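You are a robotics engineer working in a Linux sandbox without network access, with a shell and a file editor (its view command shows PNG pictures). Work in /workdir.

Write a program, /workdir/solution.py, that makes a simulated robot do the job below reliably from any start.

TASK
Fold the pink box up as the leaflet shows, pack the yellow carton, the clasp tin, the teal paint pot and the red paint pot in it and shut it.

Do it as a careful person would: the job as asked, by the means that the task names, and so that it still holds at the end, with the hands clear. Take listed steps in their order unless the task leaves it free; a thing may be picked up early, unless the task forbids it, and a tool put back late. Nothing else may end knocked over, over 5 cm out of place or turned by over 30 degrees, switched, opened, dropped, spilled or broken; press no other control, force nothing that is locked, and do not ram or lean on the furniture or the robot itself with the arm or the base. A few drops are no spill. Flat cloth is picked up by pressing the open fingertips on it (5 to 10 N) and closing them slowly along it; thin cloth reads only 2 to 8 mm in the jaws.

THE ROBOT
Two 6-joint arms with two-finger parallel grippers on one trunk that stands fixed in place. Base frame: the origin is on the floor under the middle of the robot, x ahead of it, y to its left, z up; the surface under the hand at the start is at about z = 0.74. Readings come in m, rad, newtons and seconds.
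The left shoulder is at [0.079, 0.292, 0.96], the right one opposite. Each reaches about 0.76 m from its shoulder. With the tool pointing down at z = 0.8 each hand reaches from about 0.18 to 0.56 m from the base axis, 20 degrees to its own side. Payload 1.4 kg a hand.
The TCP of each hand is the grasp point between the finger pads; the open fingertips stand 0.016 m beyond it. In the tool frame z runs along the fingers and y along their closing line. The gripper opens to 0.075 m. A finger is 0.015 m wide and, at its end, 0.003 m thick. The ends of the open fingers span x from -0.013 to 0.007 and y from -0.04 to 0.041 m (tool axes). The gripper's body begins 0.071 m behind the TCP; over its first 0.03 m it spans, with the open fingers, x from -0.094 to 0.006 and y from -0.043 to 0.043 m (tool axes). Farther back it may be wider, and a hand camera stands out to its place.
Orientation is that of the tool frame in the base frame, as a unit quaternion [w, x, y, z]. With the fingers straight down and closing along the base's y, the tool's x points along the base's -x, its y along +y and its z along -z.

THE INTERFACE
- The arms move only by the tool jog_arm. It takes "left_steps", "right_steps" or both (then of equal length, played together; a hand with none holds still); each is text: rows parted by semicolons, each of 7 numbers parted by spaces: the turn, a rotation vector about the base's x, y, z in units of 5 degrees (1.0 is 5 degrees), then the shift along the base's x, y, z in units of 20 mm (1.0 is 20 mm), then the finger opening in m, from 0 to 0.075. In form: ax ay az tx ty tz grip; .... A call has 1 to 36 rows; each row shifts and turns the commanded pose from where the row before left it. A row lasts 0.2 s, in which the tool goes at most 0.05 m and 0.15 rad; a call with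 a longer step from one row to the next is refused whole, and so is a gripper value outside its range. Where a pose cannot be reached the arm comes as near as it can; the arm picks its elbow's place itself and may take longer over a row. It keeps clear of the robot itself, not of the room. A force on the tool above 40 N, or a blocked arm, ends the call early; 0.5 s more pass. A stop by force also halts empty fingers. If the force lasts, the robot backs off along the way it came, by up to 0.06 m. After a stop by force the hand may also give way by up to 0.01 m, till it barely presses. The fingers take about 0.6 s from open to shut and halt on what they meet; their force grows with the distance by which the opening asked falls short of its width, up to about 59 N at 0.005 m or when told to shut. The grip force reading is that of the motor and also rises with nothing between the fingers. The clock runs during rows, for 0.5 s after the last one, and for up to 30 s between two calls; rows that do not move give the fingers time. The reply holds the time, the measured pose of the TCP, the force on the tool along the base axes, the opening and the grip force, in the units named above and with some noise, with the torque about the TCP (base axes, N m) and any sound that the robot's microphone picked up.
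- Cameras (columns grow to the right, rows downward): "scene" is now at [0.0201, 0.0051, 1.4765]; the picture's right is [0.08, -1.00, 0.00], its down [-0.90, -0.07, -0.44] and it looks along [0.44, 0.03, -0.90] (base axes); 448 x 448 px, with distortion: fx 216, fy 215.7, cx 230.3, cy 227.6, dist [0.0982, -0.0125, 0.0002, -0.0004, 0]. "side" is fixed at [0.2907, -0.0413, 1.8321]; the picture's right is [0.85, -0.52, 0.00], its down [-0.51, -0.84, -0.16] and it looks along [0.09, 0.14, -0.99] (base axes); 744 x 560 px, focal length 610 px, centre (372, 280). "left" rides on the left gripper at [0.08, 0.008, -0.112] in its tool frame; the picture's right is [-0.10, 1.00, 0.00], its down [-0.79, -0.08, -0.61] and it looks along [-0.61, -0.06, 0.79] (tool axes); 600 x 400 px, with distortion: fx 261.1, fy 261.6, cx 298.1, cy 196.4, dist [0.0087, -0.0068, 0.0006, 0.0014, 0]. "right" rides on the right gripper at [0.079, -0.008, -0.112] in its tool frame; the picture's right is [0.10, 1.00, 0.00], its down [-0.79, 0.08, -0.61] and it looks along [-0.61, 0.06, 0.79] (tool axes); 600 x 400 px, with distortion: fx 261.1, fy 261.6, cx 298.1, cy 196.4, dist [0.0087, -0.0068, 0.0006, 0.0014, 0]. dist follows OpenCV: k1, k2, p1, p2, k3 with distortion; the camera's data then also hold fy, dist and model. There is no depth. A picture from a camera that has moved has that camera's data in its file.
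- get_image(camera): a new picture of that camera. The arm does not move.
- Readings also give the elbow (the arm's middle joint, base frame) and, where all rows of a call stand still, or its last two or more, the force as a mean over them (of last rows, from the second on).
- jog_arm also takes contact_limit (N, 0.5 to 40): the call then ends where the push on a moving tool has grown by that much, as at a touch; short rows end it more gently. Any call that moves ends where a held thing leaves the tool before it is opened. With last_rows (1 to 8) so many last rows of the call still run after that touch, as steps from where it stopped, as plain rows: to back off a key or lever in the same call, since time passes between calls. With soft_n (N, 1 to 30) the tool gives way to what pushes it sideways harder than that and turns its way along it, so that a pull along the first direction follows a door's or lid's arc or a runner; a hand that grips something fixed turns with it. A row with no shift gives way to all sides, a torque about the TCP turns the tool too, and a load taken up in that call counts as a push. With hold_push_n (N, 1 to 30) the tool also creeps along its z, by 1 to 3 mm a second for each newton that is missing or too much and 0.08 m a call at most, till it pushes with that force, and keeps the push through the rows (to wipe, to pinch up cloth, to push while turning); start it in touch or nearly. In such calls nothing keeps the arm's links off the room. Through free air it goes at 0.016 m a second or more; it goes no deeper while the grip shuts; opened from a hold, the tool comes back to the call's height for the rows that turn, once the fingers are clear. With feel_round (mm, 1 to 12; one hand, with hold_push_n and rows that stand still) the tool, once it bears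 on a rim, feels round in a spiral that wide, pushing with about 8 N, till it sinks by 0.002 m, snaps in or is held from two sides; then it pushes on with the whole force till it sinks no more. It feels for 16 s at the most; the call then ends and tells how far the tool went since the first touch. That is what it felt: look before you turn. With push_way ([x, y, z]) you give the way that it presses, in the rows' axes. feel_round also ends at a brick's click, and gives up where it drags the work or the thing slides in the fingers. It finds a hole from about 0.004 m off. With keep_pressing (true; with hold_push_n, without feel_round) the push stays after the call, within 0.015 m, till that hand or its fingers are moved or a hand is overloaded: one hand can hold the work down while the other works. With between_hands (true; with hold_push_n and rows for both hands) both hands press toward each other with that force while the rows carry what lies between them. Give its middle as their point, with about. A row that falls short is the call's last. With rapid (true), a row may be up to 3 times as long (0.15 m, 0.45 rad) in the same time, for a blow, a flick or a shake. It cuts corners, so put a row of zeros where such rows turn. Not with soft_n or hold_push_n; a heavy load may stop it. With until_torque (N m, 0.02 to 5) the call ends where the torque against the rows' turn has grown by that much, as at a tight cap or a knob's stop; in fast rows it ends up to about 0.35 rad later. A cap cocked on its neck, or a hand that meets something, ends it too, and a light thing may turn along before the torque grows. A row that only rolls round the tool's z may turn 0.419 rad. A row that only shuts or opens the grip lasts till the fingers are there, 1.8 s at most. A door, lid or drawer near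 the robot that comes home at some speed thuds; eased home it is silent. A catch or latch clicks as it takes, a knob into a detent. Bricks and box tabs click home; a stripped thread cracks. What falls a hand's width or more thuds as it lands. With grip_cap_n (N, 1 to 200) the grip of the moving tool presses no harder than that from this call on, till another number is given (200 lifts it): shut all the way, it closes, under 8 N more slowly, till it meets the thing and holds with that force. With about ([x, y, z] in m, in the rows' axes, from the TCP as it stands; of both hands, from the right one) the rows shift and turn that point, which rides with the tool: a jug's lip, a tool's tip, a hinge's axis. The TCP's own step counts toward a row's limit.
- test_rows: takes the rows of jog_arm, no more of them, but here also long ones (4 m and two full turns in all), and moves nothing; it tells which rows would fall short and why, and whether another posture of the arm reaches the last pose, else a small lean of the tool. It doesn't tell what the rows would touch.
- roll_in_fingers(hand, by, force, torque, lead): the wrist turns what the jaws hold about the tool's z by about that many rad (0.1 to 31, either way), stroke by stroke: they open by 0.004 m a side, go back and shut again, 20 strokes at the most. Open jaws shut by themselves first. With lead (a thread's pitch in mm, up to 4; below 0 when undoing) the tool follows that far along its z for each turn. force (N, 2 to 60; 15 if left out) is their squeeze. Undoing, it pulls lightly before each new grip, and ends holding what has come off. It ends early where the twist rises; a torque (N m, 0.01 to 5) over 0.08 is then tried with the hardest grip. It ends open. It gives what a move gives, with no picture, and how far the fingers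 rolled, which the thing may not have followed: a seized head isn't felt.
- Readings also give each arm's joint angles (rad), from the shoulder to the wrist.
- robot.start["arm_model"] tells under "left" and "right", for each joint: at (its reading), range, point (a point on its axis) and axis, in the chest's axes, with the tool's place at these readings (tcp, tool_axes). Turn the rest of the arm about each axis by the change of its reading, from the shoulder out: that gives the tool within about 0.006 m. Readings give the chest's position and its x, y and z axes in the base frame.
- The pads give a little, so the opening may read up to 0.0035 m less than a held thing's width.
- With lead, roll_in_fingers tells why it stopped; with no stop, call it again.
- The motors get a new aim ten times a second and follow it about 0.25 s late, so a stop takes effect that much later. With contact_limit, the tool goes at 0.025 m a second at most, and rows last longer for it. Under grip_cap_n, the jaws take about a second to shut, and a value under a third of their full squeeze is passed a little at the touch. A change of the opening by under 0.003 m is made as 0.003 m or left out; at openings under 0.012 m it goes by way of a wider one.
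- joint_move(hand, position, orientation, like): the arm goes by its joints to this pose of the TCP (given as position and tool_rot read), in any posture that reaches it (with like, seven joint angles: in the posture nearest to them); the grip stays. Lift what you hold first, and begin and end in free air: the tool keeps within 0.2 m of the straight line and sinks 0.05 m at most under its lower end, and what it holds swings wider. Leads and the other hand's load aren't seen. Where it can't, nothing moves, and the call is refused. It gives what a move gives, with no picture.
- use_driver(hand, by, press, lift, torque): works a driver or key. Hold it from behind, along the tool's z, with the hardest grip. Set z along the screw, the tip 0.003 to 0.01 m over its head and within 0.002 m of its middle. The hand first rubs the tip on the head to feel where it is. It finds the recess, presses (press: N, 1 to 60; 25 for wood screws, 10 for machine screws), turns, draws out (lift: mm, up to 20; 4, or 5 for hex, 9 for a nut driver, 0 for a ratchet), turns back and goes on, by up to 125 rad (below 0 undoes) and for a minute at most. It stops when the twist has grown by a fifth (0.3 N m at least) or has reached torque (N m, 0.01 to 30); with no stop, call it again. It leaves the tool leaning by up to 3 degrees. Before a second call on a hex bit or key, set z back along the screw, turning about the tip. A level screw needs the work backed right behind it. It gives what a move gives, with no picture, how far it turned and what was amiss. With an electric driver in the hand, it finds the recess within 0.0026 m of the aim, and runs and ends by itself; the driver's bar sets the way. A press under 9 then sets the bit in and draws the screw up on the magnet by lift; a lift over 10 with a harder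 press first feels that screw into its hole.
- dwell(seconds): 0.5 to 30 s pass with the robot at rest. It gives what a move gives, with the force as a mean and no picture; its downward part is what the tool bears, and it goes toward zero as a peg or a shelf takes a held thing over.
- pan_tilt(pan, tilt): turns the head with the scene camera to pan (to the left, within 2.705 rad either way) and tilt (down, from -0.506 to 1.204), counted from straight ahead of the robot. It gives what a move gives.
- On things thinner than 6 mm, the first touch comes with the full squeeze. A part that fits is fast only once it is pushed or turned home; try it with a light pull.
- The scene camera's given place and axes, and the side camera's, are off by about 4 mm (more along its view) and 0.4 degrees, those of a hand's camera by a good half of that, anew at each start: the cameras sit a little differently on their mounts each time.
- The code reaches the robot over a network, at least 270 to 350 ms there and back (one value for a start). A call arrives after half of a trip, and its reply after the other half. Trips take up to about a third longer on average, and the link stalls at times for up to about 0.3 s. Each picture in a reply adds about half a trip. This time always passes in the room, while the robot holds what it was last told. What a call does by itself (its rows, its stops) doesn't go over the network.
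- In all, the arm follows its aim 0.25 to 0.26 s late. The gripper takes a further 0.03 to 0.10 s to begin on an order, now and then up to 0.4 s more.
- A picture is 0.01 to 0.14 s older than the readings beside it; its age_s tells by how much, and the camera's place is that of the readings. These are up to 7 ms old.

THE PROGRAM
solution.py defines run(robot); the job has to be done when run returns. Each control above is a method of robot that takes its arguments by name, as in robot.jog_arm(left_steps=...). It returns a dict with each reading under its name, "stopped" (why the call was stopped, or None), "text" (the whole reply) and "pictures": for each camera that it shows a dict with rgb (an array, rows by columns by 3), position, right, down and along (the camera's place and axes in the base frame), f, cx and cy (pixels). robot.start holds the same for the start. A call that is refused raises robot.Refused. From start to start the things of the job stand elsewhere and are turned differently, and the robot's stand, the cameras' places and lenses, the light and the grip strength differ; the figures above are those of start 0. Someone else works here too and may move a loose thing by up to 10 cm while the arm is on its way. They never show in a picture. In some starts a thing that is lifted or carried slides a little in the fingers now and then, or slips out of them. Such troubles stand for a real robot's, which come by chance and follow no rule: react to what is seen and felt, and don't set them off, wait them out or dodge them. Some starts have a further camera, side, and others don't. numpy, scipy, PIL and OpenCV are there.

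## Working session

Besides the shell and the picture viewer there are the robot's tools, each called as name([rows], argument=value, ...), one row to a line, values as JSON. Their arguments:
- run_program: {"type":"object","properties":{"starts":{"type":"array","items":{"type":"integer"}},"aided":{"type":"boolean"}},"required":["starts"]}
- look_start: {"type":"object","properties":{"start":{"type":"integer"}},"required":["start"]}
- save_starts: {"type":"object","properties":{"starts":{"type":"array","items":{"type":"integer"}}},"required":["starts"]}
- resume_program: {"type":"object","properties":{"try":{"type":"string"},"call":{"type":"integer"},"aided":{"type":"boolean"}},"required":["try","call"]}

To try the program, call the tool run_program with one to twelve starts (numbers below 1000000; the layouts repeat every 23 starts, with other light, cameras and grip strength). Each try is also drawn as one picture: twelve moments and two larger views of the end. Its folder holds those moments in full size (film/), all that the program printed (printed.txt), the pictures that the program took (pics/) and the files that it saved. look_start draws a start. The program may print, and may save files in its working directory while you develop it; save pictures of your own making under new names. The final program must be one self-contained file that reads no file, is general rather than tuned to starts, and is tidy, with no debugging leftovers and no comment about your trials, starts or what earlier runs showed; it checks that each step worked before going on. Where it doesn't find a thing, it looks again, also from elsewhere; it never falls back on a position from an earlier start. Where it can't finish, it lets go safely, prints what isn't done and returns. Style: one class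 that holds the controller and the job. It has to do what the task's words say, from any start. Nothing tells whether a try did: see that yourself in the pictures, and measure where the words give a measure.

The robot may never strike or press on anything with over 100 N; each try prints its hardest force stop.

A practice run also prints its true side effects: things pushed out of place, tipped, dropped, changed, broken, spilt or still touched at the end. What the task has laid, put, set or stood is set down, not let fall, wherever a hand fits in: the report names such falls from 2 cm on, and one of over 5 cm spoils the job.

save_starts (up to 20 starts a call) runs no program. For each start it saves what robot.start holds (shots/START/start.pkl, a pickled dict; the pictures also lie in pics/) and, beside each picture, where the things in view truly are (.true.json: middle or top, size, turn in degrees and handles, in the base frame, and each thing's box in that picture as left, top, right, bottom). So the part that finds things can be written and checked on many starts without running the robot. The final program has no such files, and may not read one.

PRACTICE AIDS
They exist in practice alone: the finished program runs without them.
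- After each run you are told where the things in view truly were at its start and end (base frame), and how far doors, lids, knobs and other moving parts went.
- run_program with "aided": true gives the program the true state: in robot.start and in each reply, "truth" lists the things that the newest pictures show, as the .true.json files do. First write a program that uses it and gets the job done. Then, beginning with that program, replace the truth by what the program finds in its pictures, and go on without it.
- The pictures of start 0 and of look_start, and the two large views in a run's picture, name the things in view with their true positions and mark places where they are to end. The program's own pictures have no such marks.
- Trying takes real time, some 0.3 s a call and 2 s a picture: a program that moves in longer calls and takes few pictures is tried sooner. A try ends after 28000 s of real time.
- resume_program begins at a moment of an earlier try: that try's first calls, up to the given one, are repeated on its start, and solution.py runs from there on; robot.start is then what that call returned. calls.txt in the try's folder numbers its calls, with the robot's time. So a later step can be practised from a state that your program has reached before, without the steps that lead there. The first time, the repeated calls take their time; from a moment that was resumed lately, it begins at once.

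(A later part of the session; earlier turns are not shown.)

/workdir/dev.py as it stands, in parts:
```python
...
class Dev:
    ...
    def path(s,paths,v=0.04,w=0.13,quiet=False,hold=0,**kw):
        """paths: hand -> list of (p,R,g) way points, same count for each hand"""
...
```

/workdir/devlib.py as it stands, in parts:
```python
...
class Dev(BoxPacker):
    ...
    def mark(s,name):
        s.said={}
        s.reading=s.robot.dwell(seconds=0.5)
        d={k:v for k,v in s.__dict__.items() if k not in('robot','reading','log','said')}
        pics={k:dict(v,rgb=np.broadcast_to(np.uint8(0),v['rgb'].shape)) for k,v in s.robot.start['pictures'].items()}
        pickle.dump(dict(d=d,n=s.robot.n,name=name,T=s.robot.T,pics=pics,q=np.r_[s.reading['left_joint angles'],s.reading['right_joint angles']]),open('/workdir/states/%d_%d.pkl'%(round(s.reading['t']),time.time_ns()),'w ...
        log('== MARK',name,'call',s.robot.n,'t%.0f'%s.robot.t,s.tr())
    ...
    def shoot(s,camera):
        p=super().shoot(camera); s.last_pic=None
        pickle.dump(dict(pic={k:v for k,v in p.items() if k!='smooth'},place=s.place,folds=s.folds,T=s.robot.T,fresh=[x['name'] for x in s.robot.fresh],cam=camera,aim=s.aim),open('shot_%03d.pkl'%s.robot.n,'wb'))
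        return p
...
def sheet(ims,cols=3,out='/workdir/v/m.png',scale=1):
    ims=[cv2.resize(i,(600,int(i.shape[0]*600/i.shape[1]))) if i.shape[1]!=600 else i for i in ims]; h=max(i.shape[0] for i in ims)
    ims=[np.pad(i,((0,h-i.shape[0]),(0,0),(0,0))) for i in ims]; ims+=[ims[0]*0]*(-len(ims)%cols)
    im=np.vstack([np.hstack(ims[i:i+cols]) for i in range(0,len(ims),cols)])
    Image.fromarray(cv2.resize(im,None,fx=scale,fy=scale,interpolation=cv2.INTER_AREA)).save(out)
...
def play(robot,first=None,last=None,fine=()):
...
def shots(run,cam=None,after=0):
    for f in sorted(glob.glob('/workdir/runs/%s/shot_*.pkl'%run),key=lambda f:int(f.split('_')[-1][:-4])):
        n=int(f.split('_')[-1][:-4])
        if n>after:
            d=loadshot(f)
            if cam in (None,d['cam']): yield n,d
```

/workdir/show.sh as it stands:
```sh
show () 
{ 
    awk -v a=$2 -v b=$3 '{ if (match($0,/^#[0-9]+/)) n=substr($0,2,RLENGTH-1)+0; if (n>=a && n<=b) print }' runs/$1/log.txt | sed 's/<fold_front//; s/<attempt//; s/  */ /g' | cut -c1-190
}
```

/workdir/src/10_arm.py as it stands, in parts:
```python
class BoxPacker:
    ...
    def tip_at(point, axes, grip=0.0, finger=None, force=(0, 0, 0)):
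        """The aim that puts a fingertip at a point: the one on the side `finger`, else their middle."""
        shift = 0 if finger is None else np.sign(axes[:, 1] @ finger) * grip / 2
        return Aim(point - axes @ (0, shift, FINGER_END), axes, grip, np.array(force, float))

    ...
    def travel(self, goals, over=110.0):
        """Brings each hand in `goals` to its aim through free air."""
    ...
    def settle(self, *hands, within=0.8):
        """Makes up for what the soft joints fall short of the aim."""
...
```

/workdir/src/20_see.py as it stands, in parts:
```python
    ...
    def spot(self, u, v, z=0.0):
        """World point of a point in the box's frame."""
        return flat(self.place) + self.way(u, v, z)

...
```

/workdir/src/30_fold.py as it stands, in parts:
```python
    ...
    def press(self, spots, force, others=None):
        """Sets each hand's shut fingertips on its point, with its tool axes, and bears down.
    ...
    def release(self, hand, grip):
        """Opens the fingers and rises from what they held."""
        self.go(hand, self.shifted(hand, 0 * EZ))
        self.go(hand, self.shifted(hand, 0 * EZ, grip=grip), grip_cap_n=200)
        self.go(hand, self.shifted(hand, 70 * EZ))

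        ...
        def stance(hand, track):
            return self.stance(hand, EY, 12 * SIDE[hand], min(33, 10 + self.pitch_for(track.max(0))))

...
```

```bash
cd /workdir && . ./show.sh; grep -n "click" runs/077_start83/log.txt runs/077_start96/log.txt runs/078_start83/log.txt | cut -c1-200; echo; grep -B14 -A4 "click" runs/077_start84/log.txt | cut -c1-190; echo; grep -B5 -A3 "click" runs/077_start83/log.txt | cut -c1-220;  echo; grep -B5 -A3 "click" runs/077_start96/log.txt | cut -c1-220; echo;  grep -B12 -A4 "click" runs/078_start83/log.txt | cut -c1-190
```

```text
runs/077_start83/log.txt:450:   >> #469 heard: click, click
runs/077_start96/log.txt:478:   >> #496 heard: click, click
runs/078_start83/log.txt:99:   >> #294 heard: click, click

#229 t440 roll_front<fold_front<attempt r tip [ 45.1 -48.4  14.1] err [-0.9  8.1 -0.4] F [-1 -6  8] w30 IW=47 | 422 42 1 y-43 t0
#230 t442 roll_front<fold_front<attempt r tip [ 45.4 -49.4   6.8] err [-0.5  7.2  0.8] F [-1 -6  6] w27 RFE=91 IW=57 | 422 42 1 y-43 t0
#231 t443 roll_front<fold_front<attempt r tip [ 45.7 -49.1   7.6] err [-0.3  7.6  1.6] F [0 0 3] w27 LFE=90 | 422 42 1 y-43 t0
   >> #232 stopped in row 3 (right hand): the held thing left the tool; the commanded pose is now the measured one
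#233 t446 move l tip [-88.1  22.6  11.1] err [-1.8  2.1 -2.9] F [ 3  6 14] w2 r tip [ 46.1 -60.7  10.2] err [ 0.2  4.1 -0.8] F [ 1  6 -3] w14 RS=88 FW=89 WT=74 IW=98 | 421 41 2 y-44 t0
#233 t446 latch<fold_front<attempt r tip [ 46.1 -60.7  10.2] err [ 0.2  4.1 -0.8] F [ 1  6 -3] w14  | 421 41 2 y-44 t0
#234 t448 latch<fold_front<attempt r tip [ 46.6 -63.5  10. ] err [ 0.9 -2.4 -1. ] F [1 3 1] w8 IW=107 | 421 40 2 y-44 t0
#235 t449 release<latch<fold_front l tip [-86.9  21.5  12.9] err [-0.7  1.  -1.1] F [1 3 1] w2  | 421 40 2 y-44 t0
#236 t450 release<latch<fold_front l tip [-86.7  20.5  12.7] err [-0.6  0.1 -1.3] F [-2 -1  2] w44  | 420 40 2 y-44 t0
#237 t452 release<latch<fold_front l tip [-88.1  20.6  81.6] err [-1.7  0.3 -2.4] F [ 0 -1 -3] w44  | 420 40 2 y-44 t0
#238 t453 travel<press<latch l tip [-71.6 -68.5  56.1] err [-1.6 -0.6 -1.9] F [0 0 2] w0  | 420 40 2 y-44 t0
#239 t454 settle<press<latch l tip [-70.6 -67.8  57. ] err [-0.5  0.2 -1. ] F [-2  0  0] w0  | 420 40 2 y-44 t0
#240 t456 press<latch<fold_front l tip [-70.6 -66.7  47.2] err [-0.6  1.3 -0.8] F [ 1 -2 13] w0  | 421 40 2 y-44 t0
#241 t457 latch<fold_front<attempt l tip [-76.  -68.3  43.2] err [-5.7 -0.3 -4.7] F [-1  1 22] w0  | 421 40 2 y-44 t0
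   >> #242 heard: click, click
#242 t459 latch<fold_front<attempt r tip [ 46.3 -65.3  10.4] err [ 0.3  0.6 -0.5] F [ 1  6 -2] w14 WT=81 IW=98 | 421 40 2 y-44 t0
#243 t460 latch<fold_front<attempt r tip [ 45.9 -64.   10.5] err [ 0.2 -2.9 -0.5] F [-2 -5  1] w9  | 421 40 2 y-44 t0
#244 t462 let_go<latch<fold_front l tip [-70.2 -70.   93.4] err [-0.1 -2.   0.4] F [ 1  1 -2] w0  | 421 40 2 y-44 t0
#245 t463 latch<fold_front<attempt r tip [ 46.6 -75.6   9.5] err [ 0.6 -2.  -2.5] F [ 1  5 -2] w75  | 421 40 1 y-44 t0

   LOOK #464 share 0.85 [ 398.2   26.8 -179.7] err [0.2 8.8 0.3] 
== MARK pack_all call 465 t867 LS=89 RS=88 LFE=90 RFE=90 LBE=86 RBE=87 FW=90 WT=76 IW=102 BW=14 | 398 18 1 y-180 t0
#466 t871 travel<park<swing_lid r tip [143.3 310.5 265.3] err [-0.9  4.3  0.3] F [-1 -1  0] w0  | 398 18 1 y-180 t0
#467 t875 travel<press<swing_lid l tip [ -0.9 -64.1  58. ] err [-0.9  1.9 -0. ] F [2 0 3] w0 r tip [ -1.  295.7   8.7] err [-1.   4.  -1.2] F [1 0 2] w0  | 398 18 1 y-180 t0
#468 t876 settle<press<swing_lid l tip [ -0.3 -66.1  57.2] err [-0.3 -0.1 -0.7] F [-1  1 -3] w0 r tip [ -0.4 292.5   9.6] err [-0.4  0.8 -0.4] F [ 3 -1  0] w0  | 398 18 1 y-180 t0
   >> #469 heard: click, click
#469 t877 press<swing_lid<close l tip [  1.4 -66.5  46.2] err [ 1.4 -0.4 -1.7] F [0 1 7] w0 WT=81 IW=98 | 398 18 1 y-180 t0
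#470 t884 swing_lid<close<attempt r tip [ 0.4  9.3 81.5] err [ 0.3 -4.1  3.1] F [4 3 2] w0 BW=90 LID=61 | 398 18 1 y-180 t0
#471 t886 swing_lid<close<attempt r tip [ 3.9 45.  52.6] err [ 3.6  3.2 -1.1] F [0 1 3] w75 LBE=90 RBE=90 LID=64 | 398 18 1 y-180 t0

== MARK pack_all call 491 t936 LS=89 RS=89 LFE=90 RFE=90 LBE=86 RBE=86 FW=90 WT=78 IW=101 BW=14 | 401 52 1 y-180 t0
#492 t940 travel<park<swing_lid r tip [142.5 328.5 263.8] err [-2.6 -0.9 -1.1] F [-2  0  3] w0  | 401 52 1 y-180 t0
#493 t943 travel<press<swing_lid l tip [ -1.1 -65.   58.8] err [-1.   1.   0.7] F [0 0 2] w0 r tip [ -1.1 292.3  10.3] err [-1.2  0.6  0.4] F [1 0 2] w0  | 401 52 1 y-180 t0
#494 t945 travel<press<swing_lid l tip [ -1.3 -67.1  58.5] err [-1.3 -1.1  0.4] F [-1  0  3] w0 r tip [ -1.7 290.4   7.7] err [-1.8 -1.3 -2.2] F [1 0 3] w0  | 401 52 1 y-180 t0
#495 t946 settle<press<swing_lid l tip [  1.1 -65.2  58.4] err [1.1 0.7 0.3] F [-3 -2 -1] w0 r tip [  0.7 291.2   8.9] err [ 0.7 -0.4 -1.1] F [-4  1 -3] w0  | 401 52 1 y-180 t0
   >> #496 heard: click, click
#496 t948 press<swing_lid<close l tip [  0.9 -65.6  46.4] err [ 0.8  0.4 -1.6] F [ 0  0 10] w0 WT=81 IW=98 | 401 52 1 y-180 t0
#497 t955 swing_lid<close<attempt r tip [-1.3 12.2 82. ] err [-1.5 -1.2  3.6] F [3 1 1] w0 BW=90 LID=59 | 401 52 1 y-180 t0
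#498 t957 swing_lid<close<attempt r tip [ 1.4 47.2 53.2] err [ 1.1  5.4 -0.5] F [0 1 3] w75 LBE=90 RBE=90 LID=62 | 401 52 1 y-180 t0

#282 t538 travel<roll_front_again<fold_front r tip [  40.1 -112.5   80.5] err [-0.6 -2.9  1.6] F [-1  1  3] w75  | 413 -42 3 y-45 t1
#283 t539 travel<roll_front_again<fold_front r tip [  41.3 -112.8   75.9] err [ 0.7 -3.2 -3. ] F [0 1 3] w75  | 413 -42 3 y-45 t1
#284 t540 roll_front_again<fold_front<attempt l tip [-88.6  23.6  10.9] err [-3.4  0.4 -3.1] F [-4  0  9] w2  | 413 -39 1 y-45 t0
#285 t542 roll_front_again<fold_front<attempt r tip [ 45.4 -72.3  32.7] err [-0.5 -0.8 -2.3] F [ 0 -2  1] w75  | 413 -39 1 y-45 t0
#286 t544 roll_front_again<fold_front<attempt r tip [ 46.4 -45.4  54.8] err [ 0.4 10.8  6.8] F [-1 -1 -2] w75  | 413 -39 1 y-45 t0
#287 t545 roll_front_again<fold_front<attempt r tip [ 47.6 -34.6  61.6] err [1.5 9.  4.4] F [-1 -3 -3] w72 LS=92 WT=78 IW=101 | 414 -38 4 y-44 t2
#288 t547 roll_front_again<fold_front<attempt r tip [ 48.3 -33.6  51. ] err [ 2.2 12.3  3.5] F [-2 -8  1] w56  | 416 -36 4 y-43 t1
#289 t548 roll_front_again<fold_front<attempt r tip [ 48.2 -36.3  34.2] err [ 2.1 13.7  0.5] F [-2 -6  1] w46  | 417 -36 1 y-43 t0
#290 t549 roll_front_again<fold_front<attempt r tip [ 47.7 -41.6  18.1] err [ 1.7 12.6 -1. ] F [-1 -5  2] w36 WT=79 | 417 -36 1 y-43 t0
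#291 t550 roll_front_again<fold_front<attempt r tip [ 46.8 -45.    7.1] err [ 0.8 11.8 -0.9] F [-1 -6  2] w29 IW=99 | 417 -36 1 y-43 t0
#292 t552 roll_front_again<fold_front<attempt r tip [ 46.6 -45.3   8.5] err [ 0.5 11.6  0.5] F [ 0 -5  0] w29  | 417 -36 2 y-43 t0
#293 t553 latch<fold_front<attempt r tip [ 44.  -61.5  10.7] err [-1.9  3.1 -0.3] F [-1 -1  0] w16  | 415 -36 1 y-44 t0
   >> #294 heard: click, click
#294 t555 latch<fold_front<attempt r tip [ 42.5 -61.9  10.4] err [-3.1 -1.  -0.7] F [-2 -4  2] w9  | 413 -37 1 y-45 t0
#295 t556 release<latch<fold_front l tip [-88.   24.7  14.2] err [-2.7  1.4  0.1] F [-5  0 -2] w2  | 413 -37 2 y-45 t0
#296 t557 release<latch<fold_front l tip [-86.5  23.4  13.6] err [-1.4  0.3 -0.4] F [ 4  0 -1] w44  | 414 -37 2 y-46 t0
#297 t558 release<latch<fold_front l tip [-86.2  25.6  84.3] err [-1.1  2.4  0.3] F [ 0 -1 -2] w44  | 414 -37 2 y-46 t0
```

```bash
cd /workdir && . ./show.sh; for r in 83 96 93 89 95; do echo == $r; grep "latch\|click" runs/077_start$r/log.txt | grep -v release | sed 's/<fold_front//; s/<attempt//; s/  */ /g' | cut -c1-150 | head -16; done
```

```text
== 83
#233 t447 latch r tip [ 46.2 -64. 11.4] err [0.2 0.8 0.4] F [ 0 5 -1] w16 | 413 -35 1 y-45 t0
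#234 t448 latch r tip [ 44.4 -64.4 11.8] err [-1.2 -3.3 0.7] F [1 2 0] w9 IW=109 | 412 -36 2 y-45 t0
#238 t454 travel<press<latch l tip [-70.6 -69.5 56.1] err [-0.6 -1.5 -1.9] F [0 0 2] w0 | 413 -35 2 y-46 t0
#239 t456 settle<press<latch l tip [-71.4 -67.8 56.7] err [-1.4 0.2 -1.3] F [ 4 -2 -1] w0 | 413 -35 2 y-46 t0
#240 t457 settle<press<latch l tip [-69.4 -67.8 59.6] err [0.6 0.2 1.7] F [ 1 -1 0] w0 | 414 -35 2 y-46 t0
#241 t458 settle<press<latch l tip [-71.1 -67.2 56.9] err [-1. 0.7 -1.1] F [ 2 -1 0] w0 | 414 -35 2 y-46 t0
#242 t460 press<latch l tip [-73.9 -66.9 43.7] err [-3.6 1.1 -4.2] F [ 0 -1 10] w0 | 415 -35 2 y-46 t0
#243 t461 latch l tip [-79. -66.6 40. ] err [-8.5 1.4 -7.9] F [ 1 -2 19] w0 | 415 -35 2 y-46 t0
#244 t462 latch r tip [ 46.4 -64.8 10.4] err [ 0.5 1. -0.6] F [ 0 3 -1] w14 IW=108 | 415 -35 1 y-46 t0
#245 t464 latch r tip [ 45.4 -63.7 11.1] err [-0.3 -2.7 0.1] F [1 1 0] w9 LS=90 WT=69 IW=111 | 415 -35 2 y-47 t0
#246 t465 latch l tip [-80.1 -67. 38.9] err [-9.5 1. -9. ] F [ 1 -1 24] w0 | 415 -35 2 y-47 t0
#247 t466 latch r tip [ 46.9 -64.4 11.3] err [0.9 1.4 0.3] F [ 1 5 -2] w14 WT=70 IW=106 | 415 -35 1 y-47 t0
#248 t468 latch r tip [ 46.2 -64.5 11.4] err [ 0.5 -3.5 0.4] F [2 4 0] w9 WT=73 | 415 -36 2 y-47 t0
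#249 t469 latch l tip [-81.1 -67.2 37.4] err [-10.5 0.8 -10.4] F [ 1 -2 23] w0 | 415 -36 2 y-47 t0
#250 t471 latch r tip [ 46.9 -66.5 11.5] err [ 0.9 -0.5 0.5] F [ 1 5 -2] w14 | 414 -36 2 y-47 t0
#251 t472 latch r tip [ 45.1 -65. 11.3] err [-0.6 -3.9 0.3] F [-2 -7 1] w9 WT=74 | 414 -37 2 y-47 t0
== 96
#275 t534 latch r tip [ 47. -56.4 11.4] err [0.9 8.1 0.4] F [1 3 0] w16 | 419 -1 1 y-44 t0
#276 t536 latch r tip [ 46.3 -58.9 11.9] err [0.5 2. 0.9] F [2 2 3] w9 RS=88 FW=90 WT=72 IW=108 | 418 -1 2 y-44 t0
#280 t542 travel<press<latch l tip [-70.8 -67.7 56.5] err [-0.8 0.3 -1.5] F [-1 -1 2] w0 | 417 -3 2 y-45 t0
#281 t543 settle<press<latch l tip [-70.4 -68.3 57.3] err [-0.4 -0.3 -0.7] F [-3 -1 1] w0 | 417 -3 1 y-45 t0
#282 t545 press<latch l tip [-77.8 -68. 42.9] err [-7.3 0.1 -4.9] F [ 0 -2 6] w0 | 417 -3 2 y-45 t0
#283 t546 latch l tip [-81.9 -68.4 40.1] err [-11.2 -0.5 -7.8] F [-1 -1 21] w0 | 417 -3 2 y-45 t0
#284 t547 latch r tip [ 47.3 -63.6 10. ] err [ 1.2 2.4 -1. ] F [ 1 5 -2] w14 WT=75 IW=104 | 417 -3 2 y-45 t1
#285 t548 latch r tip [ 45.1 -62.9 9.5] err [-0.6 -1.7 -1.5] F [-2 -5 0] w9 | 417 -4 2 y-45 t0
#286 t550 latch l tip [-84.6 -68.3 37.3] err [-13.6 -0.4 -10.5] F [-2 0 23] w0 | 417 -4 2 y-45 t0
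#287 t550 latch r tip [ 46.8 -64.5 9.4] err [ 0.7 1.5 -1.5] F [ 2 5 -2] w14 | 417 -4 3 y-45 t1
#288 t552 latch r tip [ 45.8 -63.5 10.9] err [ 0.1 -2.4 -0.1] F [-2 -6 1] w9 WT=77 | 417 -4 2 y-46 t1
#289 t553 latch l tip [-84.9 -67.7 37. ] err [-14. 0.3 -10.8] F [ 2 -1 24] w0 | 417 -4 2 y-46 t1
#290 t555 latch r tip [ 45.9 -65.1 9.9] err [-0.1 0.9 -1.1] F [ 2 5 -2] w14 IW=102 | 417 -4 3 y-46 t1
#291 t556 latch r tip [ 44.7 -63.6 10.1] err [-1. -2.4 -0.9] F [-2 -3 0] w9 | 417 -5 2 y-46 t0
#292 t557 latch l tip [-85.2 -67.7 36.9] err [-14.2 0.3 -10.9] F [ 1 -2 24] w0 | 417 -4 2 y-46 t0
#293 t558 latch r tip [ 46.3 -65.6 9.1] err [ 0.3 0.4 -1.9] F [ 1 5 -2] w14 | 417 -5 3 y-46 t1
== 93
#239 t439 latch r tip [ 48.1 -61.1 9.6] err [ 1.9 3.7 -1.3] F [ 1 8 -2] w17 RS=88 FW=89 WT=76 IW=93 | 417 42 1 y-43 t0
#240 t441 latch r tip [ 46.9 -64. 9.3] err [ 1.1 -2.7 -1.6] F [-2 -8 1] w9 FW=90 WT=70 IW=110 | 417 42 1 y-43 t0
#244 t448 travel<press<latch l tip [-71. -67.4 58.7] err [-0.9 0.6 0.7] F [0 0 2] w0 | 421 45 2 y-45 t0
#245 t449 press<latch l tip [-72.4 -66.8 45.3] err [-2.2 1.1 -2.7] F [-3 -1 10] w0 | 421 45 1 y-45 t0
#246 t450 latch l tip [-76.5 -66.4 42.9] err [-6.2 1.5 -5. ] F [-1 0 22] w0 | 422 45 2 y-45 t0
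#247 t452 latch r tip [ 46.7 -63.1 9.1] err [ 0.7 2.8 -1.9] F [ 2 4 -2] w14 IW=108 | 422 45 1 y-45 t0
#248 t453 latch r tip [ 46. -61.8 9. ] err [ 0.3 -0.8 -2. ] F [-2 -7 0] w10 | 421 44 1 y-45 t0
#249 t454 latch l tip [-78.9 -66.8 40.2] err [-8.4 1. -7.8] F [ 0 -1 24] w0 | 421 44 1 y-45 t0
#250 t455 latch r tip [ 46.5 -63.1 8.8] err [ 0.5 2.8 -2.2] F [ 2 5 -2] w14 | 421 44 1 y-45 t0
#251 t456 latch r tip [ 45. -62. 8.7] err [-0.7 -0.9 -2.3] F [-1 -8 0] w10 | 421 43 1 y-46 t0
#252 t457 latch l tip [-79.8 -66.7 38.3] err [-9.2 1.2 -9.6] F [ 0 0 25] w0 WT=73 | 421 44 2 y-46 t0
 >> #253 heard: click, click
#253 t459 latch r tip [ 46.3 -63.8 8.7] err [ 0.2 2.1 -2.3] F [ 1 5 -1] w14 WT=82 IW=98 | 422 44 2 y-46 t0
#254 t460 latch r tip [ 44.6 -62.6 9.1] err [-1.2 -1.6 -1.9] F [-1 -5 1] w9 | 422 43 2 y-46 t0
#255 t462 let_go<latch l tip [-70.5 -68.4 90.5] err [-0.4 -0.5 -2.5] F [ 4 1 -1] w0 | 422 43 2 y-46 t0
#256 t464 latch r tip [ 45.3 -74.5 11. ] err [-0.8 -0.9 -1. ] F [ 1 5 -1] w75 | 422 43 1 y-46 t0
== 89
#232 t444 latch r tip [ 48.2 -57.1 10.7] err [ 2. 7.5 -0.2] F [ 2 5 -2] w16 RS=88 FW=89 WT=78 IW=90 | 422 -28 1 y-43 t0
#233 t446 latch r tip [ 45.7 -61.6 11. ] err [-0. -0.5 -0. ] F [-3 -6 0] w9 WT=72 IW=108 | 421 -29 1 y-44 t0
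#237 t452 travel<press<latch l tip [-70.2 -67.3 57.3] err [-0.2 0.6 -0.7] F [-1 1 2] w0 | 422 -29 2 y-44 t0
#238 t454 press<latch l tip [-72.5 -67. 46. ] err [-2.4 1. -2. ] F [-3 0 14] w0 | 422 -29 2 y-45 t0
#239 t455 latch l tip [-78.1 -66.4 41.4] err [-7.7 1.5 -6.5] F [-1 0 25] w0 | 422 -30 2 y-45 t0
 >> #240 heard: click, click
#240 t456 latch r tip [ 47. -64.3 9.8] err [ 1. 1.6 -1.1] F [ 2 4 -2] w15 WT=81 IW=98 | 422 -30 2 y-45 t0
#241 t458 latch r tip [ 46. -62.3 10.9] err [ 0.3 -1.2 -0.1] F [-2 -5 1] w9 | 422 -30 2 y-45 t0
#242 t459 let_go<latch l tip [-71. -67. 91.] err [-0.9 0.9 -2. ] F [ 0 1 -3] w0 | 422 -30 2 y-45 t0
#243 t461 latch r tip [ 46.9 -72. 12.3] err [0.9 1.4 0.4] F [-2 -2 1] w75 | 422 -30 1 y-45 t0
#244 t462 latch r tip [ 45.9 -73.7 64.8] err [-0.1 -0.2 -1.2] F [-1 -2 -2] w75 | 422 -30 1 y-45 t0
#245 t464 let_go<latch l tip [-71. -67.6 150.6] err [-0.9 0.4 -2.4] F [-2 1 -2] w0 r tip [ 45.4 -73.3 125.3] err [-0.6 0.2 -0.6] F [ 1 0 -2] w75 | 422
== 95
#258 t513 latch r tip [ 45.2 -66. 10.7] err [-0.8 -0.9 -0.3] F [ 0 -2 0] w16 | 413 38 1 y-44 t0
#259 t514 latch r tip [ 44. -64.2 11.8] err [-1.7 -3. 0.8] F [3 5 0] w9 WT=79 | 413 38 2 y-44 t0
#263 t520 travel<press<latch l tip [-70.2 -68.4 55.8] err [-0.2 -0.5 -2.2] F [-1 -1 3] w0 | 418 40 2 y-45 t0
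#264 t522 settle<press<latch l tip [-70.7 -67.5 56.7] err [-0.7 0.4 -1.3] F [ 2 1 -2] w0 | 418 40 2 y-46 t0
#265 t524 settle<press<latch l tip [-70.6 -68.4 58.2] err [-0.5 -0.3 0.3] F [ 0 0 -2] w0 | 418 40 2 y-46 t0
#266 t526 press<latch l tip [-77.3 -67.6 44.1] err [-6.8 0.5 -3.8] F [-2 -2 5] w0 | 418 40 2 y-46 t0
#267 t527 latch l tip [-81.1 -67.8 41.6] err [-10.5 0.2 -6.3] F [ 0 0 19] w0 | 418 40 2 y-46 t0
 >> #268 heard: click, click
#268 t528 latch r tip [ 45.6 -64. 9.8] err [-0.4 1.9 -1.2] F [ 1 6 -2] w14 LS=89 WT=82 IW=97 | 418 39 2 y-47 t0
#269 t530 latch r tip [ 44.3 -62.5 10.6] err [-1.4 -1.4 -0.4] F [-1 -6 -1] w9 | 418 39 2 y-47 t0
#270 t532 let_go<latch l tip [-69.9 -66.4 94.6] err [0.2 1.7 1.6] F [-2 -1 -1] w0 | 418 39 2 y-47 t0
#271 t533 latch r tip [ 45.5 -73.4 11.9] err [-0.6 0.1 -0.1] F [ 0 5 -2] w75 | 418 39 1 y-47 t0
#272 t534 latch r tip [ 46.6 -73.5 65.3] err [ 0.5 0. -0.6] F [-1 -3 -2] w75 | 418 39 1 y-47 t0
#273 t536 let_go<latch l tip [-70.7 -66.2 155.5] err [-0.6 1.8 2.5] F [ 1 0 -2] w0 r tip [ 45.2 -73.7 124.2] err [-0.8 -0.2 -1.8] F [-1 -1 -2] w75 | 4
```

```bash
cd /workdir && cat > solution.py <<'EOF'
import sys; sys.path.insert(0,'/workdir')
from devlib import *
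def latch(self, hand):
    finger, presser = partial(self.at_front, hand, lean=28), OTHER[hand]
    self.go(hand, finger(-50, 10, 0, 20, (2, 0)), finger(-57, 11, 0, 16), speed=40, grip_cap_n=200)
    self.go(hand, finger(-61, 11, 0), grip_cap_n=45)
    self.release(presser, 44)
    self.mark('pinched')
    top = self.spot(70 * SIDE[hand], -68, 48), self.stance(presser, self.way(SIDE[hand], 0), 15, 12)
    self.travel({presser:self.tip_at(top[0]+6*EZ,top[1])}); self.settle(presser,within=1.5)
    self.shoot(presser); self.shoot(hand)
    self.press({presser: top}, 12)
    self.shoot(presser); self.shoot(hand)
    self.go(presser, self.tip_at(*top, force=-26 * EZ), speed=40)
    self.shoot(presser); self.shoot(hand)
    self.go(hand, finger(-59, 11, 0, 14), grip_cap_n=200)
    self.shoot(presser); self.shoot('scene')
    raise KeyError('end')
Dev.latch=latch
def run(robot):
    play(robot,'fold_front','fold_front')
EOF
```

```text
(no output)
```

resume_program(try="077_start83", call=200, aided=true)

```text
start 83: the program ran to its end; ended at 470 s after 54 calls; force stops 0; side effects: kit box front is still touched; kit box inner is still touched; picture: runs/079_start83/film.png
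truly, at the start (base frame, m): pink box middle [0.336, -0.003, 0.741], turned -89.0 degrees; yellow carton middle [0.476, -0.227, 0.753], turned 140.0 degrees; pink box inside top [0.338, -0.003, 0.743], turned -89.0 degrees; clasp tin middle [0.259, -0.213, 0.751], turned -5.0 degrees; teal paint pot middle [0.408, 0.18, 0.756], turned -179.0 degrees; red paint pot middle [0.369, 0.237, 0.756], turned -120.0 degrees; pink box right side middle [0.338, -0.112, 0.741], turned to 0.0 degrees (shut 90.0, open 0.0); pink box right front ear middle [0.241, -0.113, 0.741], turned to -0.0 degrees (shut 90.0, open 0.0); pink box left side middle [0.335, 0.106, 0.741], turned to 0.0 degrees (shut 90.0, open 0.0); pink box left front ear middle [0.238, 0.105, 0.741], turned to -0.0 degrees (shut 90.0, open 0.0); pink box right back ear middle [0.432, -0.11, 0.741], turned to 0.0 degrees (shut 90.0, open 0.0); pink box front wall middle [0.242, -0.004, 0.741], turned to -0.0 degrees (shut 90.0, open 0.0); pink box wall top middle [0.216, -0.005, 0.741], turned to -0.0 degrees (shut 90.0, open 0.0); pink box left back ear middle [0.428, 0.108, 0.741], turned to 0.0 degrees (shut 90.0, open 0.0); pink box back wall middle [0.431, -0.001, 0.741], turned to -0.0 degrees (shut 90.0, open 0.0); pink box inner wall middle [0.191, -0.005, 0.741], turned to 0.0 degrees (shut 90.0, open 0.0)
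truly, at the end (base frame, m): pink box middle [0.416, -0.035, 0.741], turned -47.0 degrees; yellow carton middle [0.557, -0.34, 0.753], turned 180.0 degrees; pink box inside top [0.417, -0.034, 0.743], turned -47.0 degrees; clasp tin middle [0.329, -0.328, 0.751], turned -81.0 degrees; teal paint pot middle [0.451, 0.234, 0.756], turned -180.0 degrees; red paint pot middle [0.369, 0.237, 0.756], turned -120.0 degrees; pink box right front ear middle [0.406, -0.124, 0.765], turned to 89.6 degrees (shut 90.0, open 0.0); pink box left front ear middle [0.326, -0.039, 0.764], turned to 89.6 degrees (shut 90.0, open 0.0); pink box front wall middle [0.364, -0.084, 0.764], turned to 89.7 degrees (shut 90.0, open 0.0); pink box inner wall middle [0.369, -0.079, 0.766], turned to 107.5 degrees (shut 90.0, open 0.0); pink box wall top middle [0.366, -0.081, 0.788], turned to 70.5 degrees (shut 90.0, open 0.0); pink box right side middle [0.475, -0.099, 0.764], turned to 88.3 degrees (shut 90.0, open 0.0); pink box left side middle [0.357, 0.029, 0.764], turned to 89.6 degrees (shut 90.0, open 0.0); pink box right back ear middle [0.509, -0.033, 0.765], turned to 88.0 degrees (shut 90.0, open 0.0); pink box left back ear middle [0.426, 0.057, 0.764], turned to 87.0 degrees (shut 90.0, open 0.0); pink box back wall middle [0.485, 0.029, 0.742], turned to 0.1 degrees (shut 90.0, open 0.0)
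truly, parts that move: pink box right side turns from 90 (shut) to 0 (open) degrees: 0 at the start, 0 to 90.6 on the way, 88.3 at the end; pink box right front ear turns from 90 (shut) to 0 (open) degrees: -0 at the start, -0 to 98.3 on the way, 89.6 at the end; pink box left side turns from 90 (shut) to 0 (open) degrees: 0 at the start, 0 to 90.8 on the way, 89.6 at the end; pink box left front ear turns from 90 (shut) to 0 (open) degrees: -0 at the start, -0 to 90.4 on the way, 89.6 at the end; pink box right back ear turns from 90 (shut) to 0 (open) degrees: 0 at the start, 0 to 88.2 on the way, 88 at the end; pink box front wall turns from 90 (shut) to 0 (open) degrees: -0 at the start, -0 to 90.7 on the way, 89.7 at the end; pink box wall top turns from 90 (shut) to 0 (open) degrees: -0 at the start, -0 to 98.3 on the way, 70.5 at the end; pink box left back ear turns from 90 (shut) to 0 (open) degrees: 0 at the start, 0 to 87.2 on the way, 87 at the end
FAIL#254 fold_front: KeyError('end') t469
```

```bash
cd /workdir && . ./show.sh; show 079_start83 232 260; ls runs/079_start83/ runs/079_start83/pics | head -40; python - <<'EOF'
from devlib import *
ims=[]
for n,d in shots('079_start83',after=236):
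    im=d['pic']['rgb']
    if d['cam']=='left':
        ims.append(cv2.resize(im[150:350,150:450],(600,400),interpolation=cv2.INTER_CUBIC))
    print(n,d['cam'])
sheet(ims,2)
EOF
```

```text
#232 t444 roll_front r tip [ 47.7 -47.8 8.1] err [1.7 8.7 2.1] F [ 1 -1 3] w28 RFE=90 | 417 -34 1 y-44 t0
 >> #233 stopped in row 3 (right hand): the held thing left the tool; the commanded pose is now the measured one
#234 t448 move l tip [-89.3 21.6 10.5] err [-4.2 2.5 -3.6] F [-1 1 12] w2 r tip [ 45.4 -63.7 11.5] err [-0.5 1.1 0.4] F [ 0 2 -1] w16 RS=88 WT=71 IW=107 | 415 -35 1 y-45 t0
#234 t448 r tip [ 45.4 -63.7 11.5] err [-0.5 1.1 0.4] F [ 0 2 -1] w16 | 415 -35 1 y-45 t0
#235 t450 r tip [ 44.5 -63.2 11.5] err [-1.2 -2.1 0.5] F [-1 -4 1] w9 IW=110 | 414 -35 1 y-45 t0
#236 t451 release l tip [-87.9 20.8 12.6] err [-2.9 1.7 -1.4] F [5 2 1] w2 | 414 -35 1 y-45 t0
#237 t453 release l tip [-85.7 19.6 12.3] err [-0.9 0.6 -1.7] F [2 0 0] w44 | 415 -34 2 y-46 t0
#238 t454 release l tip [-85.5 16.4 82.2] err [-0.6 -2.6 -1.8] F [ 1 1 -4] w44 | 415 -34 2 y-46 t0
== MARK pinched call 239 t455 LS=91 RS=88 LFE=90 RFE=90 LBE=87 RBE=88 FW=90 WT=70 IW=110 | 415 -34 2 y-46 t0
#240 t457 travel l tip [-71.3 -67.4 51.1] err [-1.3 0.6 -2.9] F [0 0 3] w0 | 416 -34 2 y-46 t0
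#241 t458 settle l tip [-69.6 -68. 53.6] err [ 0.4 0.1 -0.4] F [-3 0 -1] w0 | 416 -34 2 y-46 t0
#244 t461 travel<press l tip [-72. -68. 56.7] err [-1.9 0.1 -1.3] F [0 0 3] w0 | 416 -34 2 y-46 t0
#245 t462 settle<press l tip [-70.4 -67.2 57. ] err [-0.4 0.7 -1. ] F [-2 0 1] w0 | 416 -34 2 y-46 t0
#246 t464 press l tip [-73.9 -67.9 43.4] err [-3.6 0. -4.5] F [ 2 -1 10] w0 | 416 -34 2 y-47 t0
#249 t466 l tip [-79.2 -66.8 39.3] err [-8.6 1.1 -8.6] F [-3 0 22] w0 | 416 -34 2 y-47 t0
#252 t469 r tip [ 46.2 -64.9 10.7] err [ 0.2 0.9 -0.2] F [ 1 5 -2] w14 IW=108 | 416 -35 1 y-47 t0
Traceback (most recent call last):
 File "/workdir/devlib.py", line 137, in play
 if not d.attempt(f): raise Stuck('gave up')
 ~~~~~~~~~^^^
 File "box.py", line 1676, in attempt
 step()
 ~~~~^^
 File "box.py", line 1119, in fold_front
 self.latch("right")
 ~~~~~~~~~~^^^^^^^^^
 File "solution.py", line 18, in latch
 raise KeyError('end')
KeyError: 'end'

runs/079_start83/:
calls.txt
film
film.png
log.txt
pics
printed.txt
shot_215.pkl
shot_242.pkl
shot_243.pkl
shot_247.pkl
shot_248.pkl
shot_250.pkl
shot_251.pkl
shot_253.pkl
shot_254.pkl
solution.py

runs/079_start83/pics:
256_right.json
256_right.png
285_left.json
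285_left.png
286_right.json
286_right.png
290_left.json
290_left.png
291_right.json
291_right.png
293_left.json
293_left.png
294_right.json
294_right.png
296_left.json
296_left.png
297_scene.json
297_scene.png
242 left
243 right
247 left
248 right
250 left
251 right
253 left
254 scene
```

View /workdir/v/m.png

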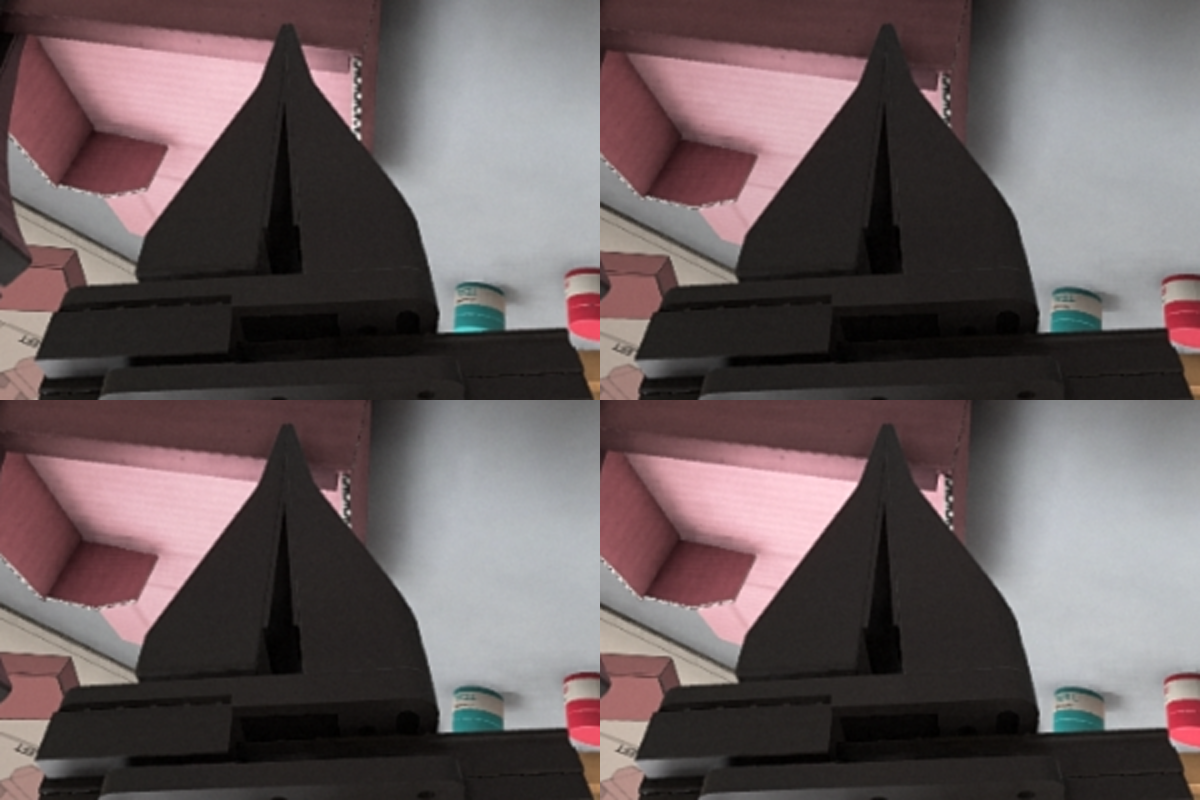

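```bash
cd /workdir && python - <<'EOF'
from devlib import *
ims=[]
for n,d in shots('079_start83',after=236):
    if n in (242,243,250,251): ims.append(d['pic']['rgb'])
sheet(ims,2)
EOF
```

```text
(no output)
```

View /workdir/v/m.png

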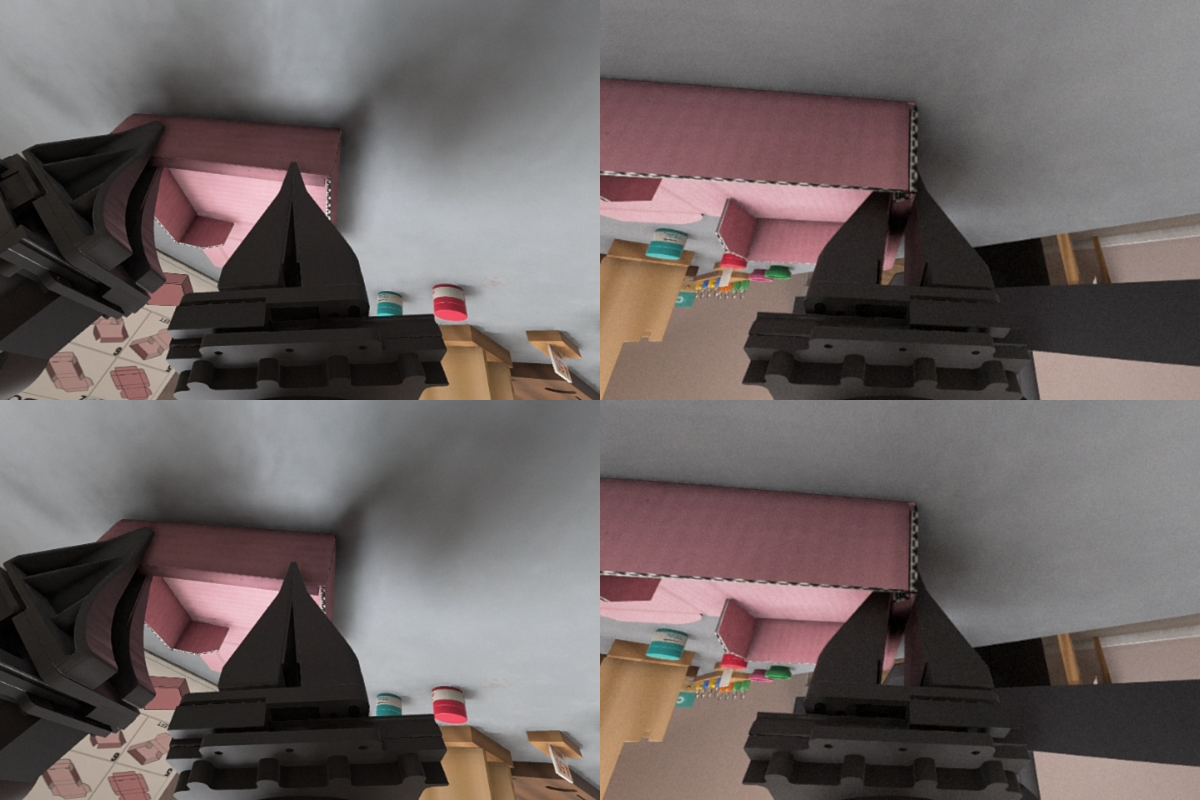

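```bash
cd /workdir && cat > solution.py <<'EOF'
import sys; sys.path.insert(0,'/workdir')
from devlib import *
def run(robot):
    self=Dev(robot); hand='right'
    finger, presser = partial(self.at_front, hand, lean=28), OTHER[hand]
    top = self.spot(68 * SIDE[hand], -63, 48), self.stance(presser, self.way(SIDE[hand], 0), 14, 12)
    self.press({presser: top}, 12)
    self.shoot(presser)
    for force in 12,18,24:
        self.go(presser, self.tip_at(*top, force=-force * EZ), speed=40)
        self.go(hand, finger(-59, 11, 0, 14), grip_cap_n=200)
        self.shoot(presser)
        if self.clicks>=2: break
        self.go(hand, finger(-61, 11, 0), grip_cap_n=10)
    print(open('log.txt').read())
EOF
```

```text
(no output)
```

resume_program(try="079_start83", call=39, aided=true)

```text
start 83: the program crashed; ended at 77 s after 0 calls; force stops 0; side effects: none; picture: runs/080_start83/film.png
truly, at the start (base frame, m): pink box middle [0.336, -0.003, 0.741], turned -89.0 degrees; yellow carton middle [0.476, -0.227, 0.753], turned 140.0 degrees; pink box inside top [0.338, -0.003, 0.743], turned -89.0 degrees; clasp tin middle [0.259, -0.213, 0.751], turned -5.0 degrees; teal paint pot middle [0.408, 0.18, 0.756], turned -179.0 degrees; red paint pot middle [0.369, 0.237, 0.756], turned -120.0 degrees; pink box right side middle [0.338, -0.112, 0.741], turned to 0.0 degrees (shut 90.0, open 0.0); pink box right front ear middle [0.241, -0.113, 0.741], turned to -0.0 degrees (shut 90.0, open 0.0); pink box left side middle [0.335, 0.106, 0.741], turned to 0.0 degrees (shut 90.0, open 0.0); pink box left front ear middle [0.238, 0.105, 0.741], turned to -0.0 degrees (shut 90.0, open 0.0); pink box right back ear middle [0.432, -0.11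, 0.741], turned to 0.0 degrees (shut 90.0, open 0.0); pink box front wall middle [0.242, -0.004, 0.741], turned to -0.0 degrees (shut 90.0, open 0.0); pink box wall top middle [0.216, -0.005, 0.741], turned to -0.0 degrees (shut 90.0, open 0.0); pink box left back ear middle [0.428, 0.108, 0.741], turned to 0.0 degrees (shut 90.0, open 0.0); pink box back wall middle [0.431, -0.001, 0.741], turned to -0.0 degrees (shut 90.0, open 0.0); pink box inner wall middle [0.191, -0.005, 0.741], turned to 0.0 degrees (shut 90.0, open 0.0)
truly, at the end (base frame, m): pink box middle [0.336, -0.003, 0.741], turned -89.0 degrees; yellow carton middle [0.476, -0.227, 0.753], turned 140.0 degrees; pink box inside top [0.338, -0.003, 0.743], turned -89.0 degrees; clasp tin middle [0.259, -0.213, 0.751], turned -5.0 degrees; teal paint pot middle [0.408, 0.18, 0.756], turned -179.0 degrees; red paint pot middle [0.369, 0.237, 0.756], turned -120.0 degrees; green clay dish middle [0.24, 0.376, 0.751], turned -90.0 degrees; stepped side panel middle [0.45, 0.382, 0.854], turned -90.0 degrees; price tag middle [0.325, 0.42, 0.765], turned -90.0 degrees; card holder middle [0.325, 0.42, 0.747], turned -90.0 degrees; pink box left front ear middle [0.238, 0.105, 0.741], turned to -0.0 degrees (shut 90.0, open 0.0); pink box right front ear middle [0.241, -0.113, 0.741], turned to -0.0 degrees (shut 90.0, open 0.0); pink clay dish middle [0.24, 0.464, 0.751], turned -90.0 degrees; stepped side panel middle [0.45, 0.458, 0.854], turned -90.0 degrees; pink box left side middle [0.335, 0.106, 0.741], turned to 0.0 degrees (shut 90.0, open 0.0); pink box right side middle [0.338, -0.112, 0.741], turned to 0.0 degrees (shut 90.0, open 0.0)
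truly, parts that move: pink box right side turns from 90 (shut) to 0 (open) degrees: 0 at the start, 0 to 0 on the way, 0 at the end; pink box right front ear turns from 90 (shut) to 0 (open) degrees: -0 at the start, -0 to -0 on the way, -0 at the end; pink box left side turns from 90 (shut) to 0 (open) degrees: 0 at the start, 0 to 0 on the way, 0 at the end; pink box left front ear turns from 90 (shut) to 0 (open) degrees: -0 at the start, -0 to -0 on the way, -0 at the end; pink box right back ear turns from 90 (shut) to 0 (open) degrees: 0 at the start, 0 to 0 on the way, 0 at the end; pink box front wall turns from 90 (shut) to 0 (open) degrees: -0 at the start, -0 to -0 on the way, -0 at the end; pink box wall top turns from 90 (shut) to 0 (open) degrees: -0 at the start, -0 to -0 on the way, -0 at the end; pink box left back ear turns from 90 (shut) to 0 (open) degrees: 0 at the start, 0 to 0 on the way, 0 at the end
Traceback (most recent call last):
  File "solution.py", line 4, in run
    self=Dev(robot); hand='right'
  File "/workdir/devlib.py", line 41, in __init__
    s.__dict__.setdefault('last',dict(s.things)); s.__dict__.setdefault('misses',{k:[] for k in THINGS}); s.packed={k:s.things[k] for k in s.packed}; s.robot=p; s.reading=robot.start; s.rims=s.borders(); log('resumed',st['name'],'#',p.n,'dq %.4f'%d)
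                                      ^^^^^^^^
AttributeError: 'Dev' object has no attribute 'things'
```

```bash
cd /workdir && grep -n "dwell" runs/079_start83/calls.txt | tail -3; head -3 runs/079_start83/calls.txt
```

```text
147:147 288.1 s dwell
200:200 384.5 s dwell
239:239 455.4 s dwell
1 2.2 s jog_arm
2 4.7 s jog_arm
3 6.1 s pan_tilt
```

resume_program(try="079_start83", call=239, aided=true)

```text
start 83: the program ran to its end; ended at 464 s after 7 calls; force stops 0; side effects: kit box roll is still touched; kit box inner is still touched; picture: runs/081_start83/film.png
truly, at the start (base frame, m): pink box middle [0.336, -0.003, 0.741], turned -89.0 degrees; yellow carton middle [0.476, -0.227, 0.753], turned 140.0 degrees; pink box inside top [0.338, -0.003, 0.743], turned -89.0 degrees; clasp tin middle [0.259, -0.213, 0.751], turned -5.0 degrees; teal paint pot middle [0.408, 0.18, 0.756], turned -179.0 degrees; red paint pot middle [0.369, 0.237, 0.756], turned -120.0 degrees; pink box right side middle [0.338, -0.112, 0.741], turned to 0.0 degrees (shut 90.0, open 0.0); pink box right front ear middle [0.241, -0.113, 0.741], turned to -0.0 degrees (shut 90.0, open 0.0); pink box left side middle [0.335, 0.106, 0.741], turned to 0.0 degrees (shut 90.0, open 0.0); pink box left front ear middle [0.238, 0.105, 0.741], turned to -0.0 degrees (shut 90.0, open 0.0); pink box right back ear middle [0.432, -0.11, 0.741], turned to 0.0 degrees (shut 90.0, open 0.0); pink box front wall middle [0.242, -0.004, 0.741], turned to -0.0 degrees (shut 90.0, open 0.0); pink box wall top middle [0.216, -0.005, 0.741], turned to -0.0 degrees (shut 90.0, open 0.0); pink box left back ear middle [0.428, 0.108, 0.741], turned to 0.0 degrees (shut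 90.0, open 0.0); pink box back wall middle [0.431, -0.001, 0.741], turned to -0.0 degrees (shut 90.0, open 0.0); pink box inner wall middle [0.191, -0.005, 0.741], turned to 0.0 degrees (shut 90.0, open 0.0)
truly, at the end (base frame, m): pink box middle [0.416, -0.035, 0.742], turned -47.0 degrees; yellow carton middle [0.557, -0.34, 0.753], turned 180.0 degrees; pink box inside top [0.417, -0.034, 0.743], turned -47.0 degrees; clasp tin middle [0.329, -0.328, 0.751], turned -81.0 degrees; teal paint pot middle [0.451, 0.234, 0.756], turned -180.0 degrees; red paint pot middle [0.369, 0.237, 0.756], turned -120.0 degrees; pink box right front ear middle [0.406, -0.125, 0.765], turned to 89.6 degrees (shut 90.0, open 0.0); pink box left front ear middle [0.326, -0.039, 0.765], turned to 89.6 degrees (shut 90.0, open 0.0); pink box front wall middle [0.363, -0.084, 0.764], turned to 89.9 degrees (shut 90.0, open 0.0); pink box inner wall middle [0.369, -0.079, 0.765], turned to 98.9 degrees (shut 90.0, open 0.0); pink box wall top middle [0.366, -0.082, 0.787], turned to 80.0 degrees (shut 90.0, open 0.0); pink box right side middle [0.475, -0.099, 0.764], turned to 88.8 degrees (shut 90.0, open 0.0); pink box left side middle [0.357, 0.028, 0.764], turned to 88.8 degrees (shut 90.0, open 0.0); pink box right back ear middle [0.508, -0.033, 0.764], turned to 88.0 degrees (shut 90.0, open 0.0); pink box left back ear middle [0.425, 0.057, 0.764], turned to 87.0 degrees (shut 90.0, open 0.0); pink box back wall middle [0.485, 0.029, 0.742], turned to 0.2 degrees (shut 90.0, open 0.0)
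truly, parts that move: pink box right side turns from 90 (shut) to 0 (open) degrees: 0 at the start, 0 to 90.6 on the way, 88.8 at the end; pink box right front ear turns from 90 (shut) to 0 (open) degrees: -0 at the start, -0 to 98.3 on the way, 89.6 at the end; pink box left side turns from 90 (shut) to 0 (open) degrees: 0 at the start, 0 to 90.8 on the way, 88.8 at the end; pink box left front ear turns from 90 (shut) to 0 (open) degrees: -0 at the start, -0 to 90.4 on the way, 89.6 at the end; pink box right back ear turns from 90 (shut) to 0 (open) degrees: 0 at the start, 0 to 88.2 on the way, 88 at the end; pink box front wall turns from 90 (shut) to 0 (open) degrees: -0 at the start, -0 to 90.7 on the way, 89.9 at the end; pink box wall top turns from 90 (shut) to 0 (open) degrees: -0 at the start, -0 to 98.3 on the way, 80 at the end; pink box left back ear turns from 90 (shut) to 0 (open) degrees: 0 at the start, 0 to 87.2 on the way, 87 at the end
resumed pinched # 239 dq -0.0018
#240 t457 travel<press l tip [-68.6 -63.4  55.3] err [-0.6 -0.3 -2.7] F [ 0 -1  2] w0 LS=91 RS=88 LFE=90 RFE=90 LBE=87 RBE=88 FW=90 WT=70 IW=110 | 416 -34 2 y-46 t0
#241 t458 settle<press l tip [-68.8 -62.8  57.6] err [-0.7  0.1 -0.4] F [-2  0  0] w0  | 416 -34 2 y-46 t0
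#242 t460 press l tip [-72.6 -62.   46.1] err [-4.4  1.  -1.9] F [ 2 -1 12] w0  | 416 -34 2 y-46 t0
#244 t462  l tip [-72.4 -62.   46.1] err [-4.2  1.  -1.9] F [ 0 -1 13] w0  | 416 -34 2 y-46 t0
   >> #245 heard: click, click
#245 t463  r tip [ 46.3 -65.6  10.7] err [ 0.3  0.3 -0.3] F [ 2  5 -2] w14 LS=89 WT=80 IW=99 | 416 -35 2 y-47 t0
```

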